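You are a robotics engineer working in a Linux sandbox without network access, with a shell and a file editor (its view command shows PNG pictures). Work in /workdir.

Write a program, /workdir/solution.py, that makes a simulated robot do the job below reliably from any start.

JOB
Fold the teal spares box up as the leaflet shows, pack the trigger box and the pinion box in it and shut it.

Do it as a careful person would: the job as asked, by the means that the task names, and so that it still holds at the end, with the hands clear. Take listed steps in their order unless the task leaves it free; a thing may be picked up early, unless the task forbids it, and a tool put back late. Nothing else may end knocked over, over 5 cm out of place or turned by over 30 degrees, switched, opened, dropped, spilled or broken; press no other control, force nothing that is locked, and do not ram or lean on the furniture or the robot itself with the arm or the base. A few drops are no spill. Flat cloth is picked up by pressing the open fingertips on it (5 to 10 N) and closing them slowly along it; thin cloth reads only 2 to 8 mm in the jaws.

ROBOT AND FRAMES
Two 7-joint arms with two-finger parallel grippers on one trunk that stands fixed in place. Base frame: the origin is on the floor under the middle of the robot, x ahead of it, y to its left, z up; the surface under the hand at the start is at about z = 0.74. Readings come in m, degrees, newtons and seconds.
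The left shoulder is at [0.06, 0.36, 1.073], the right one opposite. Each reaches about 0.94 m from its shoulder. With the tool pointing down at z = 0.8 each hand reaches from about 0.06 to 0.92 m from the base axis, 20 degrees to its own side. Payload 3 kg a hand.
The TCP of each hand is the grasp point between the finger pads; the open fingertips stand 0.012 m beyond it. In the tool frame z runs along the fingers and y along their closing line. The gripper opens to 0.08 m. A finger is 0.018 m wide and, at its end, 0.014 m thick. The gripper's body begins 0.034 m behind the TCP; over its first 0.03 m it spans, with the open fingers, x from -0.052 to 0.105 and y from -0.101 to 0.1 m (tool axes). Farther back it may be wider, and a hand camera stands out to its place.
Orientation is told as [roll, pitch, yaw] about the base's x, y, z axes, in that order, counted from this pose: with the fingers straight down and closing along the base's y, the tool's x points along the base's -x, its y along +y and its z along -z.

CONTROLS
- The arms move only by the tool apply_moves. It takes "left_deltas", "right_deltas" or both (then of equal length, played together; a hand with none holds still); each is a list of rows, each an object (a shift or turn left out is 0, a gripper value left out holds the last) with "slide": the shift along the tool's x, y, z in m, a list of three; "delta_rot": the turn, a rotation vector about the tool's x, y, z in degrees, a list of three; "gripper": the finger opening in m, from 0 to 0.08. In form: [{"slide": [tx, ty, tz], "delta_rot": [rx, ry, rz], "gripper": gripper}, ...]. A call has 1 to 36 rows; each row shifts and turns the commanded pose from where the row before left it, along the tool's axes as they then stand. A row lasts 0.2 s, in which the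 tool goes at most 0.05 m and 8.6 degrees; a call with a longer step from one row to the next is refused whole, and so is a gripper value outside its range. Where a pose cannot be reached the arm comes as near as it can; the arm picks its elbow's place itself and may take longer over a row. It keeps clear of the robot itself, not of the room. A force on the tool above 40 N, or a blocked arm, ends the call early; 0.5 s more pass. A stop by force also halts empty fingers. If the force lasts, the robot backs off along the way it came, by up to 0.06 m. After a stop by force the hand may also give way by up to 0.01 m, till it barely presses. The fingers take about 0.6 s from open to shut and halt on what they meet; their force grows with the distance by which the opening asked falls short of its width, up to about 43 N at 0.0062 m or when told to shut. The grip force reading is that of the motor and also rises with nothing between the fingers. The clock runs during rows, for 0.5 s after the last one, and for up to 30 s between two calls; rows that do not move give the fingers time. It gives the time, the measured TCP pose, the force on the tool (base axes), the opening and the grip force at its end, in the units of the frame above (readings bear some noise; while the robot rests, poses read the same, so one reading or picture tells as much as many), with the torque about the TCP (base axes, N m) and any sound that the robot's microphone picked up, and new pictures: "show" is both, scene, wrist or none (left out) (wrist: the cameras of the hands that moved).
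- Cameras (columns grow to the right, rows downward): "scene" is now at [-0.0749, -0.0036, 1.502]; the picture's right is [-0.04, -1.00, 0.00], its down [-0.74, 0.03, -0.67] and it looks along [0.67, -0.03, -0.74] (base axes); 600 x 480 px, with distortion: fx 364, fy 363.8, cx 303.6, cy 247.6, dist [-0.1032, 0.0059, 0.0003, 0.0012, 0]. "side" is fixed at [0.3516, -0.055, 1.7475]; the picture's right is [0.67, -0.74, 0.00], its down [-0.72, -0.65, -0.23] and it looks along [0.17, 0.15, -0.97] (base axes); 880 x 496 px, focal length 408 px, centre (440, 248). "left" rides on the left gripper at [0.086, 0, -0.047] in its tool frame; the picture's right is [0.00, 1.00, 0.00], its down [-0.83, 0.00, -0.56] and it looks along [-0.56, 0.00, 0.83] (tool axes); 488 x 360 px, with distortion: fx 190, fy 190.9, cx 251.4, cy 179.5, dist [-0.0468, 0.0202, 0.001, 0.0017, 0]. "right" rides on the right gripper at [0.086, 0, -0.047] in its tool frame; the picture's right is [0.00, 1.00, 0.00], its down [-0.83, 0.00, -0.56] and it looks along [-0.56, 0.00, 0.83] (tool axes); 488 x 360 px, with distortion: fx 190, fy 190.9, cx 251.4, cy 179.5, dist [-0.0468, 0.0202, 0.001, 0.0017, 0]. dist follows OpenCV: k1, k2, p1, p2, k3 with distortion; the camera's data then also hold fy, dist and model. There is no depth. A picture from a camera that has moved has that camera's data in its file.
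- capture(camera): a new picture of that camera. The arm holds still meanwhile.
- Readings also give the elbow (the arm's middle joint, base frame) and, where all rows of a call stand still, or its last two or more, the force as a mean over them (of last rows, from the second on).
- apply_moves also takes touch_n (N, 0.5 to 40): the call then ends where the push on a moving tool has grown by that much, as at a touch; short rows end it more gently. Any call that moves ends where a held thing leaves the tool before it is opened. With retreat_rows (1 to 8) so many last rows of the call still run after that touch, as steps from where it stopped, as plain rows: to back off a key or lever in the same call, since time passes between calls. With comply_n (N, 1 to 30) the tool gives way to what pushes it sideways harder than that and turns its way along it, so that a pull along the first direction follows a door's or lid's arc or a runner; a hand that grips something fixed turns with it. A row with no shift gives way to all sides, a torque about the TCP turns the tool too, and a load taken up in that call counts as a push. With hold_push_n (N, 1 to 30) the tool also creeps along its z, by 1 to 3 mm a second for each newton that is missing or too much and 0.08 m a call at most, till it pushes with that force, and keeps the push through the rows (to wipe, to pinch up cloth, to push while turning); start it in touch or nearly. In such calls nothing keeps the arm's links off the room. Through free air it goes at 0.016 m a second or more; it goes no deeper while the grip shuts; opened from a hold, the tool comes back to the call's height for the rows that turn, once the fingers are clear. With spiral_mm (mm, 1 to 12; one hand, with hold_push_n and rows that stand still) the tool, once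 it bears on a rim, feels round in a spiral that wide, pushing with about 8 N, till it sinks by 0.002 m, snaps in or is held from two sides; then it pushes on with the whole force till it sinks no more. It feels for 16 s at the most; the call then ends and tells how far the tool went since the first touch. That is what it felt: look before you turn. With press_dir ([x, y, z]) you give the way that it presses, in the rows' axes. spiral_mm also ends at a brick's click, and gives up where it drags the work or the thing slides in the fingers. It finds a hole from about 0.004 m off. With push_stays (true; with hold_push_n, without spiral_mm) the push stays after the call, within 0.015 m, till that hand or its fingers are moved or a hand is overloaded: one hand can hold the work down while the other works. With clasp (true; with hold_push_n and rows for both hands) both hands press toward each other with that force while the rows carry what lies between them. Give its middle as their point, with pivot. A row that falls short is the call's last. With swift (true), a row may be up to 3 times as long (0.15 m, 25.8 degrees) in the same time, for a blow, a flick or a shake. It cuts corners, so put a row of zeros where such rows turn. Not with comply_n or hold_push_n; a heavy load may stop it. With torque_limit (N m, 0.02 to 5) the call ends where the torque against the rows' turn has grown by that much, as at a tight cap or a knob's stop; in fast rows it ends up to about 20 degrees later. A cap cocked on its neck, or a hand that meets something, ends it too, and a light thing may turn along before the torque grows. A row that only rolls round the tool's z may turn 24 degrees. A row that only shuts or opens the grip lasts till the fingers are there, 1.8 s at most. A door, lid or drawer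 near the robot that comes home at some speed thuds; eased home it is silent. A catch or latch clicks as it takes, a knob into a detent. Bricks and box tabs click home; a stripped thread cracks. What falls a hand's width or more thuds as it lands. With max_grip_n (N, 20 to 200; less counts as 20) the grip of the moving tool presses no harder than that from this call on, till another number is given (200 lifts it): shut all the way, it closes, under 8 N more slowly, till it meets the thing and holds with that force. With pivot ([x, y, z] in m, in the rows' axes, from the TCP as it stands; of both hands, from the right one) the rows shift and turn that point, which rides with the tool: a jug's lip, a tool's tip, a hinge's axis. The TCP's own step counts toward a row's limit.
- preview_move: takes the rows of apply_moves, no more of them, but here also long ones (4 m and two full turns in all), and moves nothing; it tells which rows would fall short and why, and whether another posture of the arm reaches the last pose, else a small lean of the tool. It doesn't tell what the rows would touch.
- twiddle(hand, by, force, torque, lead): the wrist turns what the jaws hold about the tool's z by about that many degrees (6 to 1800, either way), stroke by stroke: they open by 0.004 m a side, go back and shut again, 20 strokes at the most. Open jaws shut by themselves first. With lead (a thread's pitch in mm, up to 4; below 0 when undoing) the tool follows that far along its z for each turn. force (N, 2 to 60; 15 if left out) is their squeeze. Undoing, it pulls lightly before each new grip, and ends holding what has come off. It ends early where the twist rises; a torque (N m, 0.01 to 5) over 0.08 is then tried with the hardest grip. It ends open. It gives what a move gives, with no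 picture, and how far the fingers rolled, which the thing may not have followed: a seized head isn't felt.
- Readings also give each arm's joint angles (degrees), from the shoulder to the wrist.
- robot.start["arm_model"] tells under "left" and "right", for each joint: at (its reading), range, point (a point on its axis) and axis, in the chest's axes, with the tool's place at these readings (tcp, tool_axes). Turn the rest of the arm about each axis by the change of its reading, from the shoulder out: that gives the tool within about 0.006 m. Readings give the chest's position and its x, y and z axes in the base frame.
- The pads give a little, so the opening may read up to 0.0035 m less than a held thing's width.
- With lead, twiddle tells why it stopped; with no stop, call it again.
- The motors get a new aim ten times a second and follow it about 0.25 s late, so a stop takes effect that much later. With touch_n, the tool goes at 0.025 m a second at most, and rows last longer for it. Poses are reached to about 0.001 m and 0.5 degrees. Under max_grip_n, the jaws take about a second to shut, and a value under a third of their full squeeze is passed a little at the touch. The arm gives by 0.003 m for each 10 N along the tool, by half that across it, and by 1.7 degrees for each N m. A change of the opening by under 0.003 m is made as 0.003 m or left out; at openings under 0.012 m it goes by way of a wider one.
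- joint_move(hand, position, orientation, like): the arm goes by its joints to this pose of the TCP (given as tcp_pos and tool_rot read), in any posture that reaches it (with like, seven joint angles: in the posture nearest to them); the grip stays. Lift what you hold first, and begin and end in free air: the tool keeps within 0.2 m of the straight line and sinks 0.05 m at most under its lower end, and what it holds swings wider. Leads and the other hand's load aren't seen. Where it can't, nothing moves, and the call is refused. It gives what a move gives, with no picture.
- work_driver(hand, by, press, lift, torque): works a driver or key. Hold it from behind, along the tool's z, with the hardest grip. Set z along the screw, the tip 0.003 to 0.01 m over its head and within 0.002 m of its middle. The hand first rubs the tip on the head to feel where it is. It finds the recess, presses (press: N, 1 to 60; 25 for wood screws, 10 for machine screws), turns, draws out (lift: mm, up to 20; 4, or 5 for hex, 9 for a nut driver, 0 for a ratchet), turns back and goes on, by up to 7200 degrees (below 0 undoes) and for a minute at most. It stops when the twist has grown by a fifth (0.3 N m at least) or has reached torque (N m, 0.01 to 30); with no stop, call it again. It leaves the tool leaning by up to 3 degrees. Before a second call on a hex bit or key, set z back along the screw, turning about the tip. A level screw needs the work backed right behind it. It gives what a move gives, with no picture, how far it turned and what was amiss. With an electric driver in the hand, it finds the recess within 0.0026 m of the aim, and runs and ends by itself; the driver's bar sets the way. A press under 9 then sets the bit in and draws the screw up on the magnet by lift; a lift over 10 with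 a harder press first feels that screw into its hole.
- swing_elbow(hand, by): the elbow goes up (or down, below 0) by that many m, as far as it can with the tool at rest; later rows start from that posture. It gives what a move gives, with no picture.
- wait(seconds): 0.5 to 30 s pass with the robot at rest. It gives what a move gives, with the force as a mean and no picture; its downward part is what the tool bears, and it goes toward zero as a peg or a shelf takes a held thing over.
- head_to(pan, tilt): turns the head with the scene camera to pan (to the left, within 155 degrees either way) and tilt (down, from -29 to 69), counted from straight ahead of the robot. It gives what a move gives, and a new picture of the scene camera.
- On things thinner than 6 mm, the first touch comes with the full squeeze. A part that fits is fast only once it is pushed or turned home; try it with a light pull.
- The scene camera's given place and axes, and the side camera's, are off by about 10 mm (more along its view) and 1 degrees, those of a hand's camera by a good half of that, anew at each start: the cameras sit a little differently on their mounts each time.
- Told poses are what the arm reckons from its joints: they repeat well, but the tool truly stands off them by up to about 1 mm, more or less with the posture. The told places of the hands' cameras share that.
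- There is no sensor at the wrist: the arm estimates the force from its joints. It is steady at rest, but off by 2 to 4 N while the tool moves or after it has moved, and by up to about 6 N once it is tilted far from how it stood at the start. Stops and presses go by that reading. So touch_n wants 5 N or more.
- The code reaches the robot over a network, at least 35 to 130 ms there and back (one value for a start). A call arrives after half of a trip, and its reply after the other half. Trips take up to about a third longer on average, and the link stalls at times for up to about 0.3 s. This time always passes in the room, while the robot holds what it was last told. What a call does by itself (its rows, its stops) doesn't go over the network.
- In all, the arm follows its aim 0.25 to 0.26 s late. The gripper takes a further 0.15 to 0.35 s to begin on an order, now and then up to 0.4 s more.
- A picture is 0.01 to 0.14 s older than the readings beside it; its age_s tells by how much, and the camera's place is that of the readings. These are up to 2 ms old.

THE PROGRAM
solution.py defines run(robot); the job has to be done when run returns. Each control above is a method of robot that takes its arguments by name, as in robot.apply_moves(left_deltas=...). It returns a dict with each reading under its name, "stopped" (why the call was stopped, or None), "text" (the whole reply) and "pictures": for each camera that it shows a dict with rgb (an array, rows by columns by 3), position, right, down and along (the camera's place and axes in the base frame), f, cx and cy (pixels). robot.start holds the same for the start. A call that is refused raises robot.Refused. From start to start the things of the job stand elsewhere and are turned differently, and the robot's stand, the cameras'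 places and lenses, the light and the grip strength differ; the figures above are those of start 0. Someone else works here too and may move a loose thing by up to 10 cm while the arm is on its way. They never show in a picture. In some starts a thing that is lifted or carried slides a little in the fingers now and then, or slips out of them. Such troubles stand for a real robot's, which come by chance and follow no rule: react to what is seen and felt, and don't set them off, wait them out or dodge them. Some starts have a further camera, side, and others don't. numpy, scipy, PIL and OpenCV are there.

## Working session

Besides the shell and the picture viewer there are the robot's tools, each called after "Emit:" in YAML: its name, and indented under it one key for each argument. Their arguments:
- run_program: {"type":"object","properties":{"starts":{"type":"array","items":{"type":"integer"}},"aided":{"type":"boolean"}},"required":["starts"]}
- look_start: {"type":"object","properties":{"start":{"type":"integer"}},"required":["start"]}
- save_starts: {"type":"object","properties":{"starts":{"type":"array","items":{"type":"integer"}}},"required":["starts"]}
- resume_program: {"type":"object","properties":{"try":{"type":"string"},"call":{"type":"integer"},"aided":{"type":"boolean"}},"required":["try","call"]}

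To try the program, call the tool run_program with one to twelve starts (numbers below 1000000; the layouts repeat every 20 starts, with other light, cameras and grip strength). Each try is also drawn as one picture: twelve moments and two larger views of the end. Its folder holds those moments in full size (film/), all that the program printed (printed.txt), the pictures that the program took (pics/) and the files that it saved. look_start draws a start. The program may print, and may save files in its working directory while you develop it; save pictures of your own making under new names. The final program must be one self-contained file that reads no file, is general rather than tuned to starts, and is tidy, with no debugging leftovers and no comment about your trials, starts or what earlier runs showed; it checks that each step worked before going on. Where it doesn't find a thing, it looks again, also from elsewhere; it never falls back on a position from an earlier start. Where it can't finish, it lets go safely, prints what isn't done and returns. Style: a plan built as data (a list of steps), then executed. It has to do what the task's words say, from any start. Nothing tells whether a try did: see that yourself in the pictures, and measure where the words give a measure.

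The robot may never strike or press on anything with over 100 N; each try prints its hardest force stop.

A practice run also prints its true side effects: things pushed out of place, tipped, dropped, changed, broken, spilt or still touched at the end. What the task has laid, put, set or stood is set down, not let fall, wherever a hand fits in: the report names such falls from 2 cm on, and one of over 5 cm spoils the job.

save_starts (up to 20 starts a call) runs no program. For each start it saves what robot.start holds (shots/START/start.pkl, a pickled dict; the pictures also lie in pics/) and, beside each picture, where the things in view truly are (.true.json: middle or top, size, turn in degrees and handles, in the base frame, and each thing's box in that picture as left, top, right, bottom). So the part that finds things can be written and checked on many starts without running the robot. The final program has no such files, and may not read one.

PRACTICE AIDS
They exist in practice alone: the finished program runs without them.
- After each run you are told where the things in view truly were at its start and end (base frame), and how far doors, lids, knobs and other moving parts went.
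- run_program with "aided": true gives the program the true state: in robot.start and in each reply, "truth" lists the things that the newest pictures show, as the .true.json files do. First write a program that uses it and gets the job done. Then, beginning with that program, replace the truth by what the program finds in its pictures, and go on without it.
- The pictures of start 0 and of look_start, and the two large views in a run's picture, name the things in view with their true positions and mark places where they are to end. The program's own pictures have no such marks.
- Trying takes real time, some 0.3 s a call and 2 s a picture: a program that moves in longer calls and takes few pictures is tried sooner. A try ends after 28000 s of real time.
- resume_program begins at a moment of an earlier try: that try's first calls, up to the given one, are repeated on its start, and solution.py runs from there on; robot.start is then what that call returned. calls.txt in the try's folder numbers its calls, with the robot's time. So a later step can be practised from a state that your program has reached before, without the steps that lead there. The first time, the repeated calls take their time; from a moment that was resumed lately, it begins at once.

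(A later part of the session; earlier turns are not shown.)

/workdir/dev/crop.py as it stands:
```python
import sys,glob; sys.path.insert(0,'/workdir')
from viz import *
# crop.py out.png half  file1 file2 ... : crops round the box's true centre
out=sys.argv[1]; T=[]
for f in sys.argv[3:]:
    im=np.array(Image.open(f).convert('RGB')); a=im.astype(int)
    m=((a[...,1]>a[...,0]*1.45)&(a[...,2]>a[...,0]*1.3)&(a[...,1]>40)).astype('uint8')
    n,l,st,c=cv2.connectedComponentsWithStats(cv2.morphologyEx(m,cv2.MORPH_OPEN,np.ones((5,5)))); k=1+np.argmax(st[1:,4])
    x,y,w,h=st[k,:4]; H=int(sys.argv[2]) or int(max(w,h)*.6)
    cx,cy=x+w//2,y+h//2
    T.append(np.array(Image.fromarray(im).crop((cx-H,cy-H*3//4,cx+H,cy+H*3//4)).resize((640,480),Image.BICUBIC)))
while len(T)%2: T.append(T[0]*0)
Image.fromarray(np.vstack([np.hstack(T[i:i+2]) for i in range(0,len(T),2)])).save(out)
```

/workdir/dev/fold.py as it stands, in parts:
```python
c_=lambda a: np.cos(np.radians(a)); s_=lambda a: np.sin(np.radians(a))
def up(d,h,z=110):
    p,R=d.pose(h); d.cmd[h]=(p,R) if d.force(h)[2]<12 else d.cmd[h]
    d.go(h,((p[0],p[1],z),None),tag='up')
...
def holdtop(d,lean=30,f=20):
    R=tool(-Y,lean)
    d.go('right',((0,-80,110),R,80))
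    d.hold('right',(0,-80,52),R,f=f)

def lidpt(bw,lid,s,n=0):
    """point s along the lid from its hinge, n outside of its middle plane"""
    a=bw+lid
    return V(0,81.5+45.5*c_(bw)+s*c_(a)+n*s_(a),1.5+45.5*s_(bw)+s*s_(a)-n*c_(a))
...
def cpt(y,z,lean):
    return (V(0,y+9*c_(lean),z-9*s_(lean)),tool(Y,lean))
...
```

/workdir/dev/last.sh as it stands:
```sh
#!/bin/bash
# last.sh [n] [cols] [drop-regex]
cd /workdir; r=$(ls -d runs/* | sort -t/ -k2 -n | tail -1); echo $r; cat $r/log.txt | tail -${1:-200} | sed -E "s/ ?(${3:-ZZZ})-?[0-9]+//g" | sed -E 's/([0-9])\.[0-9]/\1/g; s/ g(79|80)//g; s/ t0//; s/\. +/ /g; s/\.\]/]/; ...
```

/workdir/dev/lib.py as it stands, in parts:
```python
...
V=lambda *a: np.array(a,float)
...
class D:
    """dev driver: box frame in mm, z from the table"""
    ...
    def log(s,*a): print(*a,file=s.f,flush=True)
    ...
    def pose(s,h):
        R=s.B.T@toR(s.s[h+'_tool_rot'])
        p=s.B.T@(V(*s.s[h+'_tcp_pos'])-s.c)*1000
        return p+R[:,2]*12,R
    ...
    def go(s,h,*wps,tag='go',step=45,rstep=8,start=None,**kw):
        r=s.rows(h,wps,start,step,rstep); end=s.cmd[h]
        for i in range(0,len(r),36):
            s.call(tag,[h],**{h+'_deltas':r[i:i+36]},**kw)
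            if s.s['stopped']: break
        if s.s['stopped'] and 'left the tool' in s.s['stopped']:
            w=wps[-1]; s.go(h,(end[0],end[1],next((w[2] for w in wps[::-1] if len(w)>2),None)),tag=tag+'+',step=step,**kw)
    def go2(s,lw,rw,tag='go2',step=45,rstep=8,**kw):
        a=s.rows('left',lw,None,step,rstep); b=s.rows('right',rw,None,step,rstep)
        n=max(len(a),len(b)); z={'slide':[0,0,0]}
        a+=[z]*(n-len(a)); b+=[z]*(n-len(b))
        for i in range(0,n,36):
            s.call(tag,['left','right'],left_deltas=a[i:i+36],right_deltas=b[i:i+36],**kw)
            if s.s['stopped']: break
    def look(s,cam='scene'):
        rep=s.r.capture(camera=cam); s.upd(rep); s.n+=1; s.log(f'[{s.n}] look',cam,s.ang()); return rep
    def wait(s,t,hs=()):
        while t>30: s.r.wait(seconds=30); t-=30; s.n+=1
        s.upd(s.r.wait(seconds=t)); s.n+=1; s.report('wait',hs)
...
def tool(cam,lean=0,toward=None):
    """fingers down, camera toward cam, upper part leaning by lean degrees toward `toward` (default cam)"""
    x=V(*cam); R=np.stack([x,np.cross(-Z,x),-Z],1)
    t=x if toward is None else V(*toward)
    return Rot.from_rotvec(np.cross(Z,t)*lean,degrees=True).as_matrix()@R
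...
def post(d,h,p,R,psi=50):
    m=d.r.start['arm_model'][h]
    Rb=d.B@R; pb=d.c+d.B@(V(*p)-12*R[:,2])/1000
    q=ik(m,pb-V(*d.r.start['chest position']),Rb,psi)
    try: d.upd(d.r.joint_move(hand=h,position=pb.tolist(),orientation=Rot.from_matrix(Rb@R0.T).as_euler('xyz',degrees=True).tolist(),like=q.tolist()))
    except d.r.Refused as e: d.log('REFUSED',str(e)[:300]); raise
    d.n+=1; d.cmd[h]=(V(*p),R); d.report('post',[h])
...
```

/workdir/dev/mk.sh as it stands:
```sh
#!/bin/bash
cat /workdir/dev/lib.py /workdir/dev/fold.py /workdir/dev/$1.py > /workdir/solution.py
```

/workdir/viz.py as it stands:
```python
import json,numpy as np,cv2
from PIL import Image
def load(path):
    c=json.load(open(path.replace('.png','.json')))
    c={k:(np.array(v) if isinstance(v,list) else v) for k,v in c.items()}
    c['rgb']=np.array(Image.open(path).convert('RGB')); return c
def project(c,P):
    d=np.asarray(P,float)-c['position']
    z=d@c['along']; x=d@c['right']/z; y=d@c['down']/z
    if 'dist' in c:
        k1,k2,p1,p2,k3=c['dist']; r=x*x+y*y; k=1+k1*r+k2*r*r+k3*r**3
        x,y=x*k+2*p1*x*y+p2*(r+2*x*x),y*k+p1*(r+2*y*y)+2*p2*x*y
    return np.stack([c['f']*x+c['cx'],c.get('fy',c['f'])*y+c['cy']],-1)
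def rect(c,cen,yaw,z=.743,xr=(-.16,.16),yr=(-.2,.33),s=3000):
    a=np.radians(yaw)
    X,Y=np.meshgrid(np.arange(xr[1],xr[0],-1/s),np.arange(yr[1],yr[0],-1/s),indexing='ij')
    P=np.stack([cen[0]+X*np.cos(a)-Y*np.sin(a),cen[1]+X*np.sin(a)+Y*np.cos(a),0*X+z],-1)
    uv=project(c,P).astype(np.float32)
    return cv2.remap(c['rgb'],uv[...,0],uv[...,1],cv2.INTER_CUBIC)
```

View /workdir/start0/pics/000_scene.png

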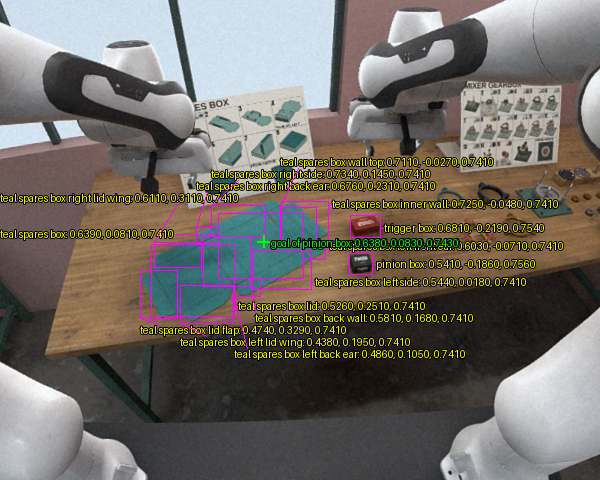

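```bash
cd /workdir; ls -la pics | head -60; cat runs/057_start14/log.txt | tail -25 | cut -c1-260
```

```text
total 17692
drwxr-xr-x 2 agent agent    4096 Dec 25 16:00 .
drwxr-xr-x 7 agent agent    4096 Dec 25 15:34 ..
-rw-r--r-- 1 agent agent  572295 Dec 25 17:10 c.png
-rw-r--r-- 1 agent agent 2293561 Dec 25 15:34 lay.png
-rw-r--r-- 1 agent agent 3663611 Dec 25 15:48 lay2.png
-rw-r--r-- 1 agent agent 1142249 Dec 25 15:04 leaf0.png
-rw-r--r-- 1 agent agent  841865 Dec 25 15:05 r0.png
-rw-r--r-- 1 agent agent 1754083 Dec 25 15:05 r1.png
-rw-r--r-- 1 agent agent 2369192 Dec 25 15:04 sheet0.png
-rw-r--r-- 1 agent agent 2363050 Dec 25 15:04 sheet12.png
-rw-r--r-- 1 agent agent  696330 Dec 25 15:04 sheet18.png
-rw-r--r-- 1 agent agent 2395077 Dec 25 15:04 sheet6.png
[59] go: l (-0.8 329.9 6.1) F(-1.4 -0.5 1.2) g80.0 box [0. 0. 6.] y10.0 t3 LS90 RS89 LBE86 RBE82 FW89 WT89 IW90 BW3 LW90 RW90
[60] touch table: l (-0.5 329.8 0.6) F(-2.2 -0.7 1.1) g80.0 box [0. 0. 6.] y10.0 t3 LS90 RS89 LBE86 RBE82 FW89 WT89 IW90 BW3 LW90 RW90 TOUCH
[61] touch edge: l (-0.1 325.3 1.4) F(-2.1 2.4 1.3) g80.0 box [0. 0. 6.] y10.0 t3 LS90 RS89 LBE86 RBE82 FW89 WT89 IW90 BW3 LW90 RW90 TOUCH
[62] lift: l (1.1 317.2 23.7) F(-3.0 17.7 6.9) g80.0 box [ 0. -1.  6.] y10.0 t3 LS90 RS89 LBE86 RBE82 FW89 WT89 IW90 BW3 LW90 RW90 FL38
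[63] back: l (-0.0 330.3 20.9) F(-2.7 0.3 0.0) g80.0 box [ 0. -1.  6.] y10.0 t3 LS90 RS89 LBE86 RBE82 FW89 WT89 IW90 BW3 LW90 RW90 FL14
[64] bend 116: l (0.4 278.7 23.6) F(-1.2 4.6 1.9) g80.0 box [ 0. -1.  6.] y10.0 t3 LS90 RS89 LBE86 RBE82 FW89 WT89 IW90 BW3 LW90 RW90 FL112
[65] wait: l (0.3 278.6 23.4) F(-1.1 4.2 1.4) g80.0 box [ 0. -1.  6.] y10.0 t3 LS90 RS89 LBE86 RBE82 FW89 WT89 IW90 BW3 LW90 RW90 FL112
[66] back: l (0.2 335.0 74.5) F(-2.0 0.5 0.4) g80.0 box [ 0. -1.  6.] y10.0 t3 LS90 RS89 LBE86 RBE82 FW89 WT89 IW90 BW3 LW90 RW90 FL66
[67] up: r (0.2 169.2 93.7) F(-0.5 -0.9 0.1) g80.0 box [-0. -2.  1.] y10.0 t0 LS90 RS89 LBE86 RBE82 FW89 WT89 IW90 BW4 LID7 LW90 RW90 FL66
[68] go2: l (0.0 381.8 199.2) F(-1.9 0.1 0.6) g80.0 r (0.4 0.4 199.4) F(-2.4 -0.1 0.8) g80.0 box [-0. -2.  1.] y10.0 t0 LS90 RS89 LBE86 RBE82 FW89 WT89 IW90 BW4 LID7 LW90 RW90 FL66
[69] go: r (0.3 -59.8 199.4) F(-1.4 0.8 0.8) g80.0 box [-0. -2.  1.] y10.0 t0 LS90 RS89 LBE86 RBE82 FW89 WT89 IW90 BW4 LID7 LW90 RW90 FL66
[70] go: r (0.7 -34.5 89.8) F(-3.1 1.1 2.1) g80.0 box [-0. -2.  1.] y10.0 t0 LS90 RS89 LBE86 RBE82 FW89 WT89 IW90 BW4 LID7 LW90 RW90 FL66
[71] tohold: r (0.3 -34.1 12.2) F(-1.7 0.5 -1.5) g80.0 box [-0. -2.  1.] y10.0 t0 LS90 RS89 LBE86 RBE82 FW89 WT89 IW90 BW4 LID7 LW90 RW90 FL66
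[72] touch: r (-0.1 -34.1 3.1) F(-3.3 0.5 0.8) g80.0 box [-0. -2.  1.] y10.0 t0 LS90 RS89 LBE86 RBE82 FW89 WT89 IW90 BW4 LID7 LW90 RW90 FL66 TOUCH
[73] hold: r (-0.0 -34.0 2.6) F(-10.4 -6.0 25.2) g80.0 box [ 0. -1.  1.] y10.0 t0 LS90 RS89 LBE86 RBE82 FW89 WT89 IW90 BW4 LID7 LW90 RW90 FL66
[74] under: l (-0.0 278.8 7.1) F(-2.2 0.7 -0.3) g80.0 box [1. 0. 1.] y10.0 t0 LS90 RS89 LBE86 RBE82 FW89 WT89 IW90 BW4 LID7 LW90 RW90 FL67
[75] ramp: l (0.4 218.4 111.1) F(-2.2 -0.3 -0.5) g80.0 box [1. 0. 1.] y10.0 t0 LS90 RS89 LBE86 RBE82 FW89 WT89 IW90 BW23 LID25 LW90 RW90 FL66
[76] ramp: l (0.4 125.9 88.7) F(-1.7 0.7 0.7) g80.0 box [1. 0. 1.] y10.0 t0 LS90 RS89 LBE86 RBE84 FW89 WT89 IW90 BW39 LID50 LW90 RW90 FL66
[77] down: l (0.4 117.2 22.1) F(-2.5 1.3 0.2) g80.0 box [1. 0. 1.] y10.0 t0 LS90 RS89 LBE87 RBE86 FW89 WT89 IW90 BW53 LID51 LW90 RW90 FL66
[78] b92: l (1.0 91.5 33.8) F(-2.6 4.3 -1.5) g80.0 box [1. 0. 1.] y10.0 t0 LS90 RS89 LBE90 RBE90 FW89 WT89 IW90 BW90 LID13 LW90 RW90 FL66
[79] wait: l (1.4 91.4 34.3) F(-1.1 4.7 -1.3) g80.0 box [1. 0. 1.] y10.0 t0 LS90 RS89 LBE90 RBE90 FW89 WT89 IW90 BW90 LID13 LW90 RW90 FL65
[80] back: l (0.4 327.3 269.8) F(-1.3 0.0 0.5) g80.0 box [2. 1. 1.] y10.0 t0 LS90 RS89 LBE86 RBE85 FW89 WT89 IW90 BW45 LID23 LW90 RW90 FL65
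[81] off: r (-0.2 -89.5 97.7) F(-1.7 -0.4 1.0) g80.0 box [1. 0. 1.] y10.0 t0 LS90 RS89 LBE86 RBE85 FW89 WT89 IW90 BW45 LID23 LW90 RW90 FL65
[82] look side box [1. 0. 1.] y10.0 t0 LS90 RS89 LBE86 RBE85 FW89 WT89 IW90 BW45 LID23 LW90 RW90 FL65
[83] look scene box [1. 0. 1.] y10.0 t0 LS90 RS89 LBE86 RBE85 FW89 WT89 IW90 BW45 LID23 LW90 RW90 FL65
```

View /workdir/pics/leaf0.png

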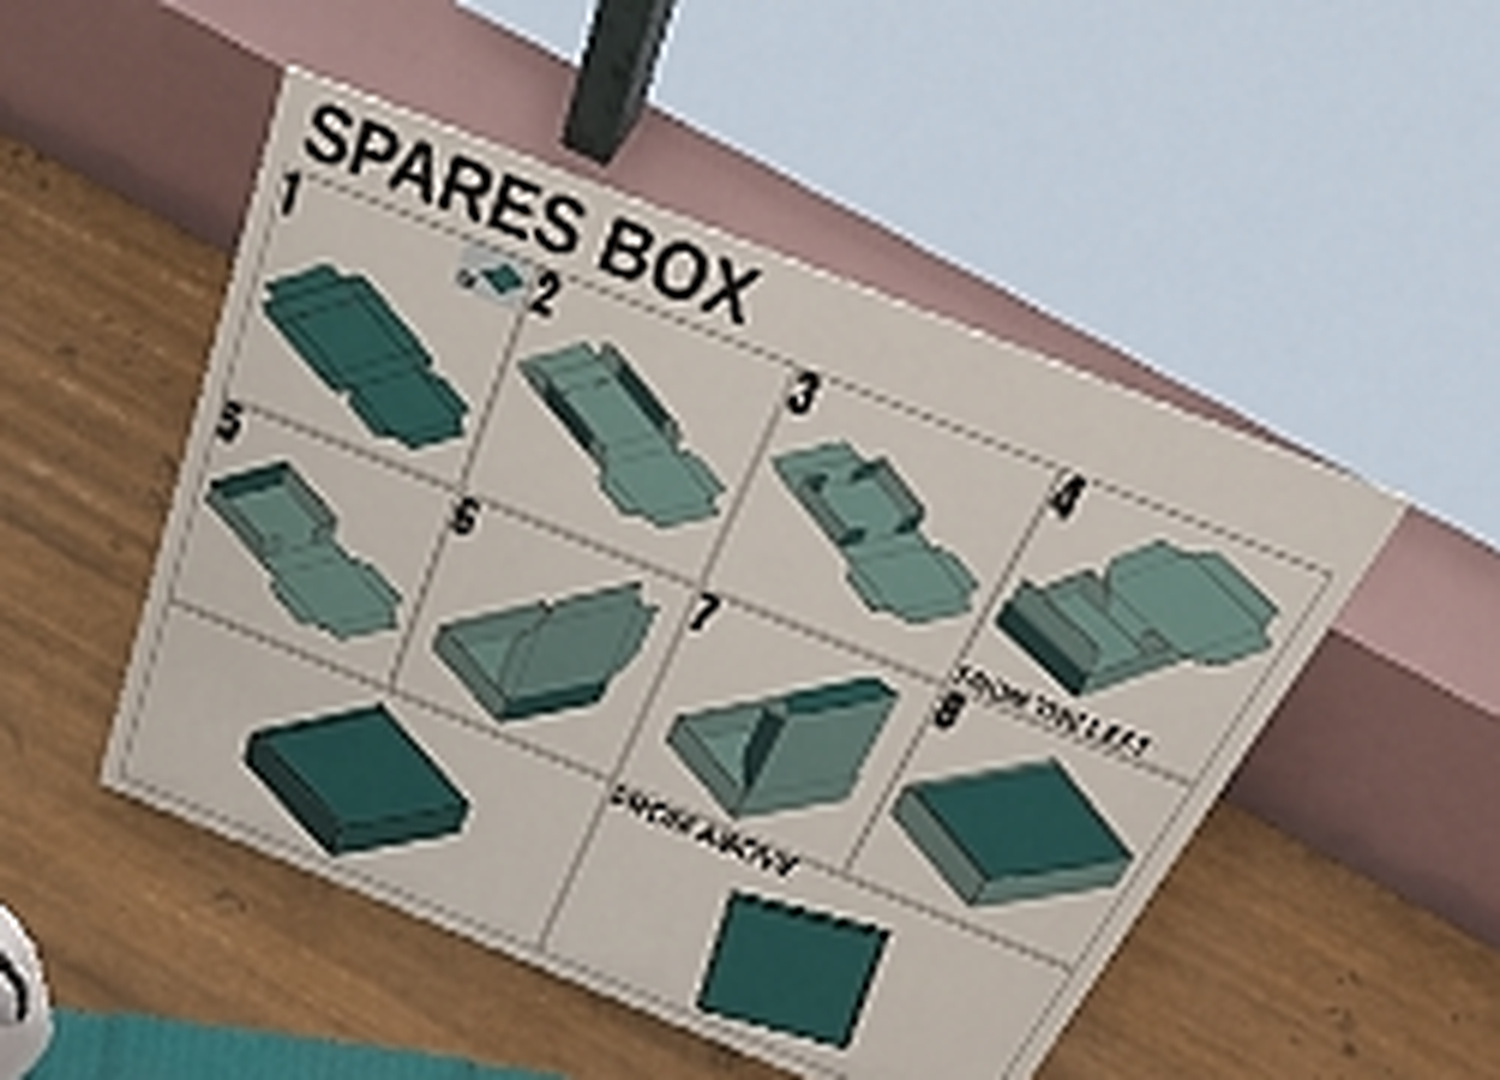

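```bash
cd /workdir; cat > dev/e17.py <<'EOF'
def onlid(bw,lid,s,lean):
    return (lidpt(bw,lid,s,1.5+9*abs(s_(lean-180+bw+lid))),tool(Y,lean))
def rc(y,z,lean=35):
    return (V(0,y-9*c_(lean),z-9*s_(lean)),tool(-Y,lean))
def run(robot):
    d=D(robot); h='left'
    B=lambda b,t,r=35,lo=0: cpt(81.5+r*c_(b)+1.5*s_(b),1.5+r*s_(b)-lo,t)
    try:
        holdtop(d,40)
        d.go(h,((0,260,110),tool(Y,58),80),onlid(42,26,100,58),onlid(50,32,85,55),tag='ramp',step=20)
        d.go(h,onlid(62,33,70,50),tag='r1',step=15)
        d.go(h,onlid(75,33,70,45),tag='r2',step=15)
        d.go(h,onlid(88,36,70,40),tag='r3',step=15)
        d.go(h,onlid(89,47,75,35),tag='r4',step=15)
        d.cmd['right']=d.pose('right')
        d.go('right',((0,-85,56),None),rc(-125,80),tag='off')
        d.go(h,onlid(89,60,85,28),tag='r5',step=15)
        d.go(h,onlid(89,71,85,25),tag='r6',step=15)
        d.look('side'); d.both=1
        d.go('right',rc(-80,80),tag='t1',step=10)
        d.go('right',rc(-65,78),tag='t2',step=5)
        d.look('side')
        d.go2([onlid(89,75,85,25)],[rc(-67,69)],tag='both',step=3)
        d.go2([onlid(89,80,85,25)],[rc(-69,61)],tag='both',step=3)
        d.look('side')
        d.go('right',rc(-85,64),rc(-150,90),tag='off',step=15)
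        d.go(h,onlid(89,86,85,20),tag='r7',step=5)
        p=d.pose(h)[0]
        d.go(h,((0,p[1],42),None),touch_n=20,step=2,tag='press')
        d.wait(10,[h]); d.log(d.s['text'][-100:])
        up(d,h,150)
        d.wait(10,[h])
    except SystemExit: pass
    d.go(h,((0,300,250),None))
    d.look('side'); d.look()
EOF
dev/mk.sh e17
```

```text
(no output)
```

Emit:
resume_program:
  try: "057_start14"
  call: 240
  aided: true

```text
start 14: the program ran to its end; ended at 557 s after 28 calls; force stops 0; side effects: none; picture: runs/058_start14/film.png
truly, at the start (base frame, m): teal spares box middle [0.518, 0.091, 0.741], turned 9.0 degrees; trigger box middle [0.633, -0.313, 0.754], turned -109.0 degrees; teal spares box inside top [0.518, 0.093, 0.743], turned 9.0 degrees; pinion box middle [0.617, -0.157, 0.756], turned -104.0 degrees; teal spares box back wall middle [0.502, 0.194, 0.741], turned to -0.0 degrees (shut 90.0, open 0.0); teal spares box left side middle [0.406, 0.073, 0.741], turned to 0.0 degrees (shut 90.0, open 0.0); teal spares box left back ear middle [0.389, 0.175, 0.741], turned to 0.0 degrees (shut 90.0, open 0.0); teal spares box right side middle [0.631, 0.109, 0.741], turned to 0.0 degrees (shut 90.0, open 0.0); teal spares box right back ear middle [0.614, 0.212, 0.741], turned to 0.0 degrees (shut 90.0, open 0.0); teal spares box lid middle [0.486, 0.292, 0.741], turned to 0.0 degrees (shut 90.0, open 0.0); teal spares box front wall middle [0.535, -0.012, 0.741], turned to -0.0 degrees (shut 90.0, open 0.0); teal spares box wall top middle [0.539, -0.037, 0.741], turned to -0.0 degrees (shut 90.0, open 0.0); teal spares box left lid wing middle [0.382, 0.278, 0.741], turned to 0.0 degrees (shut 90.0, open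 0.0); teal spares box left front ear middle [0.423, -0.033, 0.741], turned to -0.0 degrees (shut 90.0, open 0.0); teal spares box right lid wing middle [0.588, 0.311, 0.741], turned to 0.0 degrees (shut 90.0, open 0.0); teal spares box right front ear middle [0.648, 0.004, 0.741], turned to -0.0 degrees (shut 90.0, open 0.0)
truly, at the end (base frame, m): teal spares box middle [0.534, 0.038, 0.741], turned 10.0 degrees; trigger box middle [0.633, -0.313, 0.754], turned -109.0 degrees; teal spares box inside top [0.533, 0.04, 0.743], turned 10.0 degrees; pinion box middle [0.617, -0.157, 0.756], turned -104.0 degrees; teal spares box wall top middle [0.547, -0.039, 0.787], turned to 89.0 degrees (shut 90.0, open 0.0); teal spares box front wall middle [0.547, -0.042, 0.764], turned to 89.3 degrees (shut 90.0, open 0.0); teal spares box inner wall middle [0.546, -0.035, 0.765], turned to 90.0 degrees (shut 90.0, open 0.0); teal spares box left side middle [0.443, 0.023, 0.764], turned to 90.1 degrees (shut 90.0, open 0.0); teal spares box right side middle [0.624, 0.054, 0.764], turned to 89.2 degrees (shut 90.0, open 0.0); teal spares box lid flap middle [0.522, 0.105, 0.94], turned to 26.7 degrees (shut 90.0, open 0.0); teal spares box right lid wing middle [0.606, 0.129, 0.85], turned to 89.8 degrees (shut 90.0, open 0.0); teal spares box left lid wing middle [0.435, 0.1, 0.85], turned to 89.8 degrees (shut 90.0, open 0.0); teal spares box lid middle [0.518, 0.132, 0.851], turned to 51.7 degrees (shut 90.0, open 0.0); teal spares box left back ear middle [0.455, 0.106, 0.764], turned to 86.9 degrees (shut 90.0, open 0.0); teal spares box right back ear middle [0.586, 0.128, 0.764], turned to 86.1 degrees (shut 90.0, open 0.0); teal spares box back wall middle [0.517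, 0.133, 0.759], turned to 50.1 degrees (shut 90.0, open 0.0)
truly, parts that move: teal spares box back wall turns from 90 (shut) to 0 (open) degrees: -0 at the start, -0.1 to 90.3 on the way, 50.1 at the end; teal spares box left side turns from 90 (shut) to 0 (open) degrees: 0 at the start, 0 to 90.3 on the way, 90.1 at the end; teal spares box left back ear turns from 90 (shut) to 0 (open) degrees: 0 at the start, 0 to 89.8 on the way, 86.9 at the end; teal spares box right side turns from 90 (shut) to 0 (open) degrees: 0 at the start, 0 to 89.2 on the way, 89.2 at the end; teal spares box right back ear turns from 90 (shut) to 0 (open) degrees: 0 at the start, 0 to 89.8 on the way, 86.1 at the end; teal spares box lid turns from 90 (shut) to 0 (open) degrees: 0 at the start, 0 to 90.1 on the way, 51.7 at the end; teal spares box front wall turns from 90 (shut) to 0 (open) degrees: -0 at the start, -0 to 90.5 on the way, 89.3 at the end; teal spares box wall top turns from 90 (shut) to 0 (open) degrees: -0 at the start, -0 to 89.5 on the way, 89 at the end
```

```bash
cd /workdir; dev/last.sh 40 230 'LS|RS|FW|WT|IW'
```

```text
runs/058_start14
[1] go: r (0 -81 110) F(-1 0 1) b[0 0 1] y10 LBE86 RBE85 BW45 LID23 LW90 RW90 FL65
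[2] tohold: r (0 -81 62) F(-1 0 2) b[0 0 1] y10 LBE86 RBE85 BW45 LID23 LW90 RW90 FL65
[3] touch: r (0 -81 48) F(-1 0 0) b[0 1 1] y10 LBE86 RBE85 BW44 LID23 LW90 RW90 FL65 TOUCH
[4] hold: r (0 -81 47) F(-5 -2 18) b[0 1 1] y10 LBE86 RBE85 BW44 LID23 LW90 RW90 FL65
[5] ramp: l (0 130 120) F(-1 0 -0) b[1 0 2] y10 LBE87 RBE86 BW53 LID27 LW90 RW90 FL65
[6] r1: l (-1 104 112) F(-2 0 0) b[1 0 2] y10 LBE88 RBE87 BW62 LID33 LW90 RW90 FL65
[7] r2: l (-2 78 113) F(-1 0 0) b[1 0 1] y10 LBE88 RBE88 BW69 LID41 LW90 RW90 FL65
[8] r3: l (0 47 107) F(0 0 0) b[1 0 2] y10 LBE89 RBE89 BW80 LID48 LW90 RW90 FL65
[9] r4: l (0 30 101) F(-1 1 0) b[1 0 2] y10 LBE89 RBE89 BW86 LID51 LW90 RW90 FL65
[10] off: r (-1 -131 66) F(-4 0 1) b[1 0 1] y9 LBE89 RBE89 BW84 LID53 LW90 RW90 FL65
[11] r5: l (0 10 92) F(-1 0 0) b[0 -12 1] y9 LBE89 RBE89 BW85 LID61 LW90 RW90 FL65
[12] r6: l (0 2 78) F(-2 0 0) b[0 -12 1] y9 LBE89 RBE89 BW86 LID70 LW90 RW90 FL65
[13] look side b[0 -12 1] y9 LBE89 RBE89 BW86 LID70 LW90 RW90 FL65
[14] t1: l (0 4 81) F(-3 4 9) r (0 -89 72) F(-3 -4 -3) b[0 -12 1] y9 LBE89 RBE89 BW87 LID67 LW90 RW90 FL84
[15] t2: l (0 3 83) F(-3 4 12) r (0 -74 69) F(0 -3 -6) b[0 -12 1] y9 LBE90 RBE89 BW88 LID64 LW90 RW90 FL111
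[16] look side b[0 -12 1] y9 LBE90 RBE89 BW88 LID64 LW90 RW90 FL111
[17] both: l (0 1 78) F(-3 3 14) r (0 -74 62) F(-2 0 -1) b[0 -13 1] y9 LBE90 RBE89 BW88 LID68 LW90 RW90 FL118
[18] both: l (0 0 69) F(-2 1 6) r (0 -76 55) F(-3 -1 1) b[0 -13 1] y9 LBE89 RBE89 BW87 LID78 LW90 RW90 FL123
[19] look side b[0 -13 1] y9 LBE89 RBE89 BW87 LID78 LW90 RW90 FL123
[20] off: l (0 0 67) F(0 0 1) r (0 -157 84) F(-2 0 3) b[0 -13 1] y9 LBE89 RBE89 BW87 LID80 LW90 RW90 FL70
[21] r7: l (0 -2 59) F(-1 0 3) r (0 -157 83) F(-2 0 3) b[0 -13 1] y9 LBE89 RBE89 BW87 LID86 LW90 RW90 FL54
[22] press: l (0 -3 53) F(-3 1 7) r (0 -157 83) F(-2 0 2) b[1 -12 1] y9 LBE89 RBE89 BW88 LID90 LW90 RW90 FL17 TOUCH
[23] wait: l (0 -3 53) F(-2 0 6) r (0 -157 83) F(-2 0 2) b[1 -12 1] y9 LBE89 RBE89 BW88 LID90 LW90 RW90 FL17

chest axes: [[1, 0, 0001], [0, 1, 0], [-0001, 0, 1]]
head pan, tilt: [-4, 50]
[24] up: l (0 -3 148) F(-2 0 -0) r (0 -157 83) F(-1 0 1) b[1 -30 1] y10 LBE88 RBE88 BW68 LID60 LW90 RW90 FL27
[25] wait: l (0 -2 148) F(-1 0 -0) r (0 -157 83) F(-1 1 1) b[1 -30 1] y10 LBE88 RBE88 BW68 LID60 LW90 RW90 FL27
[26] go: l (1 299 248) F(-2 0 0) r (0 -157 83) F(0 0 0) b[1 -30 1] y10 LBE87 RBE86 BW50 LID52 LW90 RW90 FL27
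[27] look side b[1 -30 1] y10 LBE87 RBE86 BW50 LID52 LW90 RW90 FL27
[28] look scene b[1 -30 1] y10 LBE87 RBE86 BW50 LID52 LW90 RW90 FL27
```

```bash
cd /workdir; cat > dev/e17.py <<'EOF'
def onlid(bw,lid,s,lean):
    return (lidpt(bw,lid,s,1.5+9*abs(s_(lean-180+bw+lid))),tool(Y,lean))
def rc(y,z,lean=35):
    return (V(0,y-9*c_(lean),z-9*s_(lean)),tool(-Y,lean))
def onflap(bw,lid,fl,r,n=0,lean=35):
    a=bw+lid+fl; p=lidpt(bw,lid,153)+V(0,r*c_(a)+(1.5+n)*s_(a),r*s_(a)-(1.5+n)*c_(a))
    return rc(p[1],p[2],lean)
def run(robot):
    d=D(robot); h='left'
    B=lambda b,t,r=35,lo=0: cpt(81.5+r*c_(b)+1.5*s_(b),1.5+r*s_(b)-lo,t)
    try:
        holdtop(d,40)
        d.go(h,((0,260,110),tool(Y,58),80),onlid(42,26,100,58),onlid(50,32,85,55),tag='ramp',step=20)
        d.go(h,onlid(62,33,80,50),tag='r1',step=15)
        d.go(h,onlid(75,33,80,45),tag='r2',step=15)
        d.go(h,onlid(86,38,80,40),tag='r3',step=15)
        d.go(h,onlid(86,50,80,35),tag='r4',step=15)
        d.cmd['right']=d.pose('right')
        d.go('right',((0,-85,56),None),rc(-125,80),tag='off')
        d.go(h,onlid(86,62,80,28),tag='r5',step=15)
        d.go(h,onlid(87,73,80,20),tag='r6',step=15)
        d.look('side'); d.both=1
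        d.go('right',onflap(87,73,65,22,12),onflap(87,73,65,22),tag='t1',step=10)
        d.go('right',*[onflap(87,73,f,22) for f in (75,85,95,108)],tag='t2',step=5)
        d.look('side')
        d.go2([onlid(87,77,80,20)],[onflap(87,77,104,21)],tag='both',step=3)
        d.go2([onlid(87,82,80,20)],[onflap(87,82,100,18)],tag='both',step=3)
        d.look('side')
        d.go('right',rc(-85,64),rc(-150,90),tag='off',step=15)
        d.go(h,onlid(88,87,80,15),tag='r7',step=5)
        p=d.pose(h)[0]
        d.go(h,((0,p[1],42),None),touch_n=20,step=2,tag='press')
        d.wait(10,[h]); d.log(d.s['text'][-100:])
        up(d,h,150)
        d.wait(10,[h])
    except SystemExit: pass
    d.go(h,((0,300,250),None))
    d.look('side'); d.look()
EOF
dev/mk.sh e17
```

```text
(no output)
```

Emit:
resume_program:
  try: "057_start14"
  call: 240
  aided: true

```text
start 14: the program ran to its end; ended at 558 s after 28 calls; force stops 0; side effects: none; picture: runs/059_start14/film.png
truly, at the start (base frame, m): teal spares box middle [0.518, 0.091, 0.741], turned 9.0 degrees; trigger box middle [0.633, -0.313, 0.754], turned -109.0 degrees; teal spares box inside top [0.518, 0.093, 0.743], turned 9.0 degrees; pinion box middle [0.617, -0.157, 0.756], turned -104.0 degrees; teal spares box back wall middle [0.502, 0.194, 0.741], turned to -0.0 degrees (shut 90.0, open 0.0); teal spares box left side middle [0.406, 0.073, 0.741], turned to 0.0 degrees (shut 90.0, open 0.0); teal spares box left back ear middle [0.389, 0.175, 0.741], turned to 0.0 degrees (shut 90.0, open 0.0); teal spares box right side middle [0.631, 0.109, 0.741], turned to 0.0 degrees (shut 90.0, open 0.0); teal spares box right back ear middle [0.614, 0.212, 0.741], turned to 0.0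 degrees (shut 90.0, open 0.0); teal spares box lid middle [0.486, 0.292, 0.741], turned to 0.0 degrees (shut 90.0, open 0.0); teal spares box front wall middle [0.535, -0.012, 0.741], turned to -0.0 degrees (shut 90.0, open 0.0); teal spares box wall top middle [0.539, -0.037, 0.741], turned to -0.0 degrees (shut 90.0, open 0.0); teal spares box left lid wing middle [0.382, 0.278, 0.741], turned to 0.0 degrees (shut 90.0, open 0.0); teal spares box left front ear middle [0.423, -0.033, 0.741], turned to -0.0 degrees (shut 90.0, open 0.0); teal spares box right lid wing middle [0.588, 0.311, 0.741], turned to 0.0 degrees (shut 90.0, open 0.0); teal spares box right front ear middle [0.648, 0.004, 0.741], turned to -0.0 degrees (shut 90.0, open 0.0)
truly, at the end (base frame, m): teal spares box middle [0.528, 0.062, 0.741], turned 10.0 degrees; trigger box middle [0.633, -0.313, 0.754], turned -109.0 degrees; teal spares box inside top [0.528, 0.063, 0.743], turned 10.0 degrees; pinion box middle [0.617, -0.157, 0.756], turned -104.0 degrees; teal spares box wall top middle [0.541, -0.016, 0.787], turned to 88.9 degrees (shut 90.0, open 0.0); teal spares box front wall middle [0.542, -0.019, 0.764], turned to 89.3 degrees (shut 90.0, open 0.0); teal spares box inner wall middle [0.541, -0.012, 0.765], turned to 90.2 degrees (shut 90.0, open 0.0); teal spares box right side middle [0.619, 0.077, 0.764], turned to 89.2 degrees (shut 90.0, open 0.0); teal spares box left side middle [0.438, 0.046, 0.764], turned to 90.1 degrees (shut 90.0, open 0.0); teal spares box lid flap middle [0.517, 0.131, 0.941], turned to 22.8 degrees (shut 90.0, open 0.0); teal spares box right lid wing middle [0.601, 0.153, 0.851], turned to 89.6 degrees (shut 90.0, open 0.0); teal spares box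 left lid wing middle [0.429, 0.124, 0.851], turned to 89.7 degrees (shut 90.0, open 0.0); teal spares box lid middle [0.512, 0.156, 0.851], turned to 51.1 degrees (shut 90.0, open 0.0); teal spares box right back ear middle [0.581, 0.151, 0.764], turned to 86.1 degrees (shut 90.0, open 0.0); teal spares box left back ear middle [0.45, 0.129, 0.764], turned to 86.9 degrees (shut 90.0, open 0.0); teal spares box back wall middle [0.512, 0.156, 0.759], turned to 50.0 degrees (shut 90.0, open 0.0)
truly, parts that move: teal spares box back wall turns from 90 (shut) to 0 (open) degrees: -0 at the start, -0 to 88.4 on the way, 50 at the end; teal spares box left side turns from 90 (shut) to 0 (open) degrees: 0 at the start, 0 to 90.2 on the way, 90.1 at the end; teal spares box left back ear turns from 90 (shut) to 0 (open) degrees: 0 at the start, 0 to 89.5 on the way, 86.9 at the end; teal spares box right side turns from 90 (shut) to 0 (open) degrees: 0 at the start, 0 to 89.2 on the way, 89.2 at the end; teal spares box right back ear turns from 90 (shut) to 0 (open) degrees: 0 at the start, 0 to 89.4 on the way, 86.1 at the end; teal spares box lid turns from 90 (shut) to 0 (open) degrees: 0 at the start, 0 to 89.8 on the way, 51.1 at the end; teal spares box front wall turns from 90 (shut) to 0 (open) degrees: -0 at the start, -0 to 90.5 on the way, 89.3 at the end; teal spares box wall top turns from 90 (shut) to 0 (open) degrees: -0 at the start, -0 to 89.3 on the way, 88.9 at the end
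```

```bash
cd /workdir; dev/last.sh 22 230 'LS|RS|FW|WT|IW|LBE|RBE|LW|RW'
```

```text
runs/059_start14
[10] off: r (-1 -130 66) F(-3 0 0) b[0 -1 1] y10 BW81 LID56 FL65
[11] r5: l (0 17 91) F(-1 0 0) b[-2 -3 1] y9 BW83 LID64 FL65
[12] r6: l (0 8 76) F(-1 0 -0) b[-2 -3 1] y9 BW86 LID73 FL65
[13] look side b[-2 -3 1] y9 BW86 LID73 FL65
[14] t1: l (0 8 76) F(-2 0 -0) r (0 -84 80) F(-3 0 0) b[-2 -3 1] y10 BW86 LID73 FL68
[15] t2: l (0 8 76) F(-2 1 0) r (0 -70 72) F(-1 0 3) b[-1 6 1] y10 BW85 LID76 FL84
[16] look side b[-1 6 1] y10 BW85 LID76 FL84
[17] both: l (0 6 71) F(-1 0 0) r (0 -73 64) F(-2 0 4) b[-1 8 1] y10 BW86 LID80 FL74
[18] both: l (0 5 65) F(-1 1 2) r (0 -76 53) F(-1 -2 3) b[-1 9 1] y10 BW86 LID84 FL64
[19] look side b[-1 9 1] y10 BW86 LID84 FL64
[20] off: l (0 5 65) F(-1 0 1) r (0 -157 84) F(-1 -1 0) b[-1 9 1] y10 BW87 LID84 FL64
[21] r7: l (0 2 58) F(-2 0 3) r (0 -158 84) F(-1 -1 1) b[-1 10 1] y10 BW88 LID86 FL48
[22] press: l (0 2 53) F(-2 1 5) r (0 -158 84) F(-1 -2 0) b[-1 10 1] y10 BW88 LID90 FL15 TOUCH
[23] wait: l (0 2 53) F(-2 0 5) r (0 -158 84) F(-1 -2 0) b[-1 10 1] y10 BW88 LID90 FL15

chest axes: [[1, 0, 0001], [0, 1, 0], [-0001, 0, 1]]
head pan, tilt: [-4, 50]
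[24] up: l (0 3 147) F(-1 0 -0) r (0 -158 84) F(-1 -1 1) b[-1 -4 1] y10 BW73 LID60 FL23
[25] wait: l (0 2 148) F(-1 0 -0) r (0 -158 84) F(-1 -1 1) b[-1 -5 1] y10 BW73 LID60 FL23
[26] go: l (0 298 251) F(0 0 -0) r (0 -158 84) F(0 0 0) b[-1 -5 1] y10 BW50 LID51 FL23
[27] look side b[-1 -5 1] y10 BW50 LID51 FL23
[28] look scene b[-1 -5 1] y10 BW50 LID51 FL23
```

```bash
cd /workdir; cat > dev/e17.py <<'EOF'
def ev(l): return V(0,c_(l),-s_(l))
def front_on(bw,lid,s,lean):
    return (lidpt(bw,lid,s,1.5)+54*ev(lean),tool(-X,lean,Y))
def span(bw,lid,r=35,gap=0):
    P=V(0,81.5+r*c_(bw)+1.5*s_(bw)+gap,1.5+r*s_(bw)-1.5*c_(bw))
    s=min(np.arange(40,120,.1),key=lambda s: abs(np.linalg.norm(lidpt(bw,lid,s,1.5)-P)-94))
    Q=lidpt(bw,lid,s,1.5); l=np.degrees(np.arctan2(Q[2]-P[2],P[1]-Q[1]))
    return (P-40*ev(l),tool(-X,l,Y))
def rc(y,z,lean=35):
    return (V(0,y-9*c_(lean),z-9*s_(lean)),tool(-Y,lean))
def onflap(bw,lid,fl,r,n=0,lean=35):
    a=bw+lid+fl; p=lidpt(bw,lid,153)+V(0,r*c_(a)+(1.5+n)*s_(a),r*s_(a)-(1.5+n)*c_(a))
    return rc(p[1],p[2],lean)
def run(robot):
    d=D(robot); h='left'
    try:
        post(d,'left',(0,330,200),tool(-X,30,Y))
        holdtop(d,40)
        d.go(h,((0,260,120),tool(-X,55,Y),80),front_on(42,26,135,55),front_on(48,36,125,55),tag='ramp',step=20)
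        d.go(h,front_on(58,42,100,55),tag='r1',step=15)
        d.go(h,front_on(70,48,88,55),tag='r2',step=15)
        d.go(h,span(80,52),tag='r3',step=15)
        d.go(h,span(87,52),tag='r4',step=15)
        d.cmd['right']=d.pose('right')
        d.go('right',((0,-85,56),None),rc(-125,80),tag='off')
        d.go(h,span(87,62),tag='r5',step=15)
        d.go(h,span(87,73),tag='r6',step=15)
        d.look('side'); d.both=1
        d.go('right',onflap(87,73,65,22,12),onflap(87,73,65,22),tag='t1',step=10)
        d.go('right',*[onflap(87,73,f,22) for f in (75,85,95,108)],tag='t2',step=5)
        d.look('side')
        d.go2([span(87,77)],[onflap(87,77,104,21)],tag='both',step=3)
        d.go2([span(87,82)],[onflap(87,82,100,18)],tag='both',step=3)
        d.look('side')
        d.go('right',rc(-85,64),rc(-150,90),tag='off',step=15)
        d.go(h,span(88,87),tag='r7',step=5)
        p=d.pose(h)[0]
        d.go(h,((0,p[1],p[2]-18),None),touch_n=20,step=2,tag='press')
        d.wait(10,[h]); d.log(d.s['text'][-100:])
        p=d.pose(h)[0]
        d.go(h,((0,p[1]+3,p[2]+10),None),((0,p[1]+6,150),None))
        d.wait(10,[h])
    except SystemExit: pass
    d.go(h,((0,300,250),None))
    d.look('side'); d.look()
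EOF
dev/mk.sh e17
```

```text
(no output)
```

Emit:
resume_program:
  try: "057_start14"
  call: 240
  aided: true

```text
start 14: the program ran to its end; ended at 558 s after 29 calls; force stops 0; side effects: none; picture: runs/060_start14/film.png
truly, at the start (base frame, m): teal spares box middle [0.518, 0.091, 0.741], turned 9.0 degrees; trigger box middle [0.633, -0.313, 0.754], turned -109.0 degrees; teal spares box inside top [0.518, 0.093, 0.743], turned 9.0 degrees; pinion box middle [0.617, -0.157, 0.756], turned -104.0 degrees; teal spares box back wall middle [0.502, 0.194, 0.741], turned to -0.0 degrees (shut 90.0, open 0.0); teal spares box left side middle [0.406, 0.073, 0.741], turned to 0.0 degrees (shut 90.0, open 0.0); teal spares box left back ear middle [0.389, 0.175, 0.741], turned to 0.0 degrees (shut 90.0, open 0.0); teal spares box right side middle [0.631, 0.109, 0.741], turned to 0.0 degrees (shut 90.0, open 0.0); teal spares box right back ear middle [0.614, 0.212, 0.741], turned to 0.0 degrees (shut 90.0, open 0.0); teal spares box lid middle [0.486, 0.292, 0.741], turned to 0.0 degrees (shut 90.0, open 0.0); teal spares box front wall middle [0.535, -0.012, 0.741], turned to -0.0 degrees (shut 90.0, open 0.0); teal spares box wall top middle [0.539, -0.037, 0.741], turned to -0.0 degrees (shut 90.0, open 0.0); teal spares box left lid wing middle [0.382, 0.278, 0.741], turned to 0.0 degrees (shut 90.0, open 0.0); teal spares box left front ear middle [0.423, -0.033, 0.741], turned to -0.0 degrees (shut 90.0, open 0.0); teal spares box right lid wing middle [0.588, 0.311, 0.741], turned to 0.0 degrees (shut 90.0, open 0.0); teal spares box right front ear middle [0.648, 0.004, 0.741], turned to -0.0 degrees (shut 90.0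, open 0.0)
truly, at the end (base frame, m): teal spares box middle [0.529, 0.066, 0.741], turned 10.0 degrees; trigger box middle [0.633, -0.313, 0.754], turned -109.0 degrees; teal spares box inside top [0.528, 0.068, 0.743], turned 10.0 degrees; pinion box middle [0.617, -0.157, 0.756], turned -104.0 degrees; teal spares box wall top middle [0.542, -0.011, 0.787], turned to 89.5 degrees (shut 90.0, open 0.0); teal spares box front wall middle [0.542, -0.015, 0.764], turned to 89.4 degrees (shut 90.0, open 0.0); teal spares box inner wall middle [0.541, -0.008, 0.764], turned to 89.9 degrees (shut 90.0, open 0.0); teal spares box lid flap middle [0.54, -0.003, 0.762], turned to 84.1 degrees (shut 90.0, open 0.0); teal spares box lid middle [0.528, 0.073, 0.783], turned to 95.1 degrees (shut 90.0, open 0.0); teal spares box right side middle [0.619, 0.081, 0.764], turned to 89.6 degrees (shut 90.0, open 0.0); teal spares box left side middle [0.439, 0.051, 0.764], turned to 90.1 degrees (shut 90.0, open 0.0); teal spares box right lid wing middle [0.614, 0.085, 0.766], turned to 89.3 degrees (shut 90.0, open 0.0); teal spares box left lid wing middle [0.442, 0.057, 0.766], turned to 89.3 degrees (shut 90.0, open 0.0); teal spares box back wall middle [0.515, 0.148, 0.764], turned to 87.3 degrees (shut 90.0, open 0.0); box leaflet middle [0.853, 0.113, 0.873], turned -71.0 degrees
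truly, parts that move: teal spares box back wall turns from 90 (shut) to 0 (open) degrees: -0 at the start, -0 to 89.4 on the way, 87.3 at the end; teal spares box left side turns from 90 (shut) to 0 (open) degrees: 0 at the start, 0 to 90.2 on the way, 90.1 at the end; teal spares box left back ear turns from 90 (shut) to 0 (open) degrees: 0 at the start, 0 to 89.5 on the way, 89.4 at the end; teal spares box right side turns from 90 (shut) to 0 (open) degrees: 0 at the start, 0 to 89.6 on the way, 89.6 at the end; teal spares box right back ear turns from 90 (shut) to 0 (open) degrees: 0 at the start, 0 to 90.5 on the way, 89.4 at the end; teal spares box lid turns from 90 (shut) to 0 (open) degrees: 0 at the start, 0 to 95.1 on the way, 95.1 at the end; teal spares box front wall turns from 90 (shut) to 0 (open) degrees: -0 at the start, -0 to 90.5 on the way, 89.4 at the end; teal spares box wall top turns from 90 (shut) to 0 (open) degrees: -0 at the start, -0 to 89.8 on the way, 89.5 at the end
```

```bash
cd /workdir; dev/last.sh 32 230 'LS|RS|FW|WT|IW|LBE|RBE|LW|RW'
```

```text
runs/060_start14
[1] post: l (0 329 200) F(-1 -1 0) b[0 0 1] y10 BW45 LID23 FL65
[2] go: r (-1 -81 110) F(-3 0 -1) b[0 0 1] y10 BW45 LID23 FL65
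[3] tohold: r (0 -81 62) F(-1 1 1) b[0 0 1] y10 BW45 LID23 FL65
[4] touch: r (0 -81 47) F(-2 0 0) b[0 1 1] y10 BW44 LID23 FL65 TOUCH
[5] hold: r (0 -82 47) F(-5 -1 17) b[0 1 1] y10 BW44 LID23 FL65
[6] ramp: l (0 157 115) F(0 0 0) b[0 1 1] y10 BW53 LID30 FL65
[7] r1: l (0 121 94) F(-1 0 -0) b[1 0 1] y10 BW61 LID39 FL65
[8] r2: l (0 88 78) F(-1 0 -1) b[1 0 1] y10 BW69 LID49 FL65
[9] r3: l (0 65 68) F(-1 0 0) b[1 0 2] y10 BW81 LID51 FL65
[10] r4: l (0 58 65) F(-1 0 -0) b[1 0 1] y10 BW88 LID52 FL65
[11] off: r (-1 -131 67) F(-1 0 0) b[0 -2 1] y10 BW86 LID53 FL65
[12] r5: l (0 53 60) F(0 0 0) b[0 -4 1] y10 BW87 LID61 FL65
[13] r6: l (0 48 55) F(-1 0 1) b[-1 -8 1] y9 BW89 LID68 FL65
[14] look side b[-1 -8 1] y9 BW89 LID68 FL65
[15] t1: l (0 49 55) F(-2 0 0) r (0 -84 80) F(-1 -4 1) b[0 -6 1] y10 BW86 LID72 FL78
[16] t2: l (0 49 55) F(-1 2 1) r (0 -71 72) F(-3 -3 1) b[0 0 1] y10 BW85 LID75 FL102
[17] look side b[0 0 1] y10 BW85 LID75 FL102
[18] both: l (0 48 52) F(0 2 0) r (0 -73 64) F(-2 -5 3) b[0 0 1] y10 BW86 LID80 FL98
[19] both: l (0 47 49) F(-3 3 1) r (0 -76 53) F(-1 -5 4) b[1 0 1] y10 BW86 LID84 FL92
[20] look side b[0 1 1] y10 BW86 LID84 FL92
[21] off: l (0 47 48) F(-2 1 1) r (0 -157 84) F(-1 -1 1) b[0 0 1] y10 BW86 LID84 FL91
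[22] r7: l (0 44 45) F(-2 0 1) r (0 -158 84) F(-1 0 1) b[0 -2 1] y10 BW87 LID89 FL89
[23] press: l (0 44 34) F(-4 0 17) r (0 -157 84) F(-1 0 1) b[0 -2 1] y10 BW88 LID94 FL85
[24] wait: l (0 44 34) F(-3 0 17) r (0 -157 84) F(-1 0 1) b[0 -2 1] y9 BW88 LID95 FL85

chest axes: [[1, 0, 0004], [0, 1, 0], [-0004, 0, 1]]
head pan, tilt: [-4, 50]
[25] go: l (0 50 149) F(-1 0 -0) r (0 -157 84) F(-1 0 1) b[0 -1 1] y10 BW87 LID95 FL84
[26] wait: l (0 50 149) F(-2 0 -0) r (0 -157 84) F(-1 0 2) b[0 -1 1] y10 BW87 LID95 FL84
[27] go: l (0 300 250) F(0 0 0) r (0 -157 84) F(0 0 1) b[0 -1 1] y10 BW87 LID95 FL84
[28] look side b[0 -1 1] y10 BW87 LID95 FL84
[29] look scene b[0 -1 1] y10 BW87 LID95 FL84
```

```bash
cd /workdir; ls runs/060_start14/pics; python3 dev/crop.py pics/c.png 0 runs/060_start14/pics/254_side.png runs/060_start14/pics/260_side.png runs/060_start14/pics/268_side.png runs/060_start14/pics/269_scene.png
```

```text
294_scene.json
294_scene.png
308_side.json
308_side.png
311_side.json
311_side.png
315_side.json
315_side.png
324_side.json
324_side.png
325_scene.json
325_scene.pngTraceback (most recent call last):
  File "/workdir/dev/crop.py", line 6, in <module>
    im=np.array(Image.open(f).convert('RGB')); a=im.astype(int)
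                ~~~~~~~~~~^^^
    fp = builtins.open(filename, "rb")
FileNotFoundError: [Errno 2] No such file or directory: 'runs/060_start14/pics/254_side.png'
```

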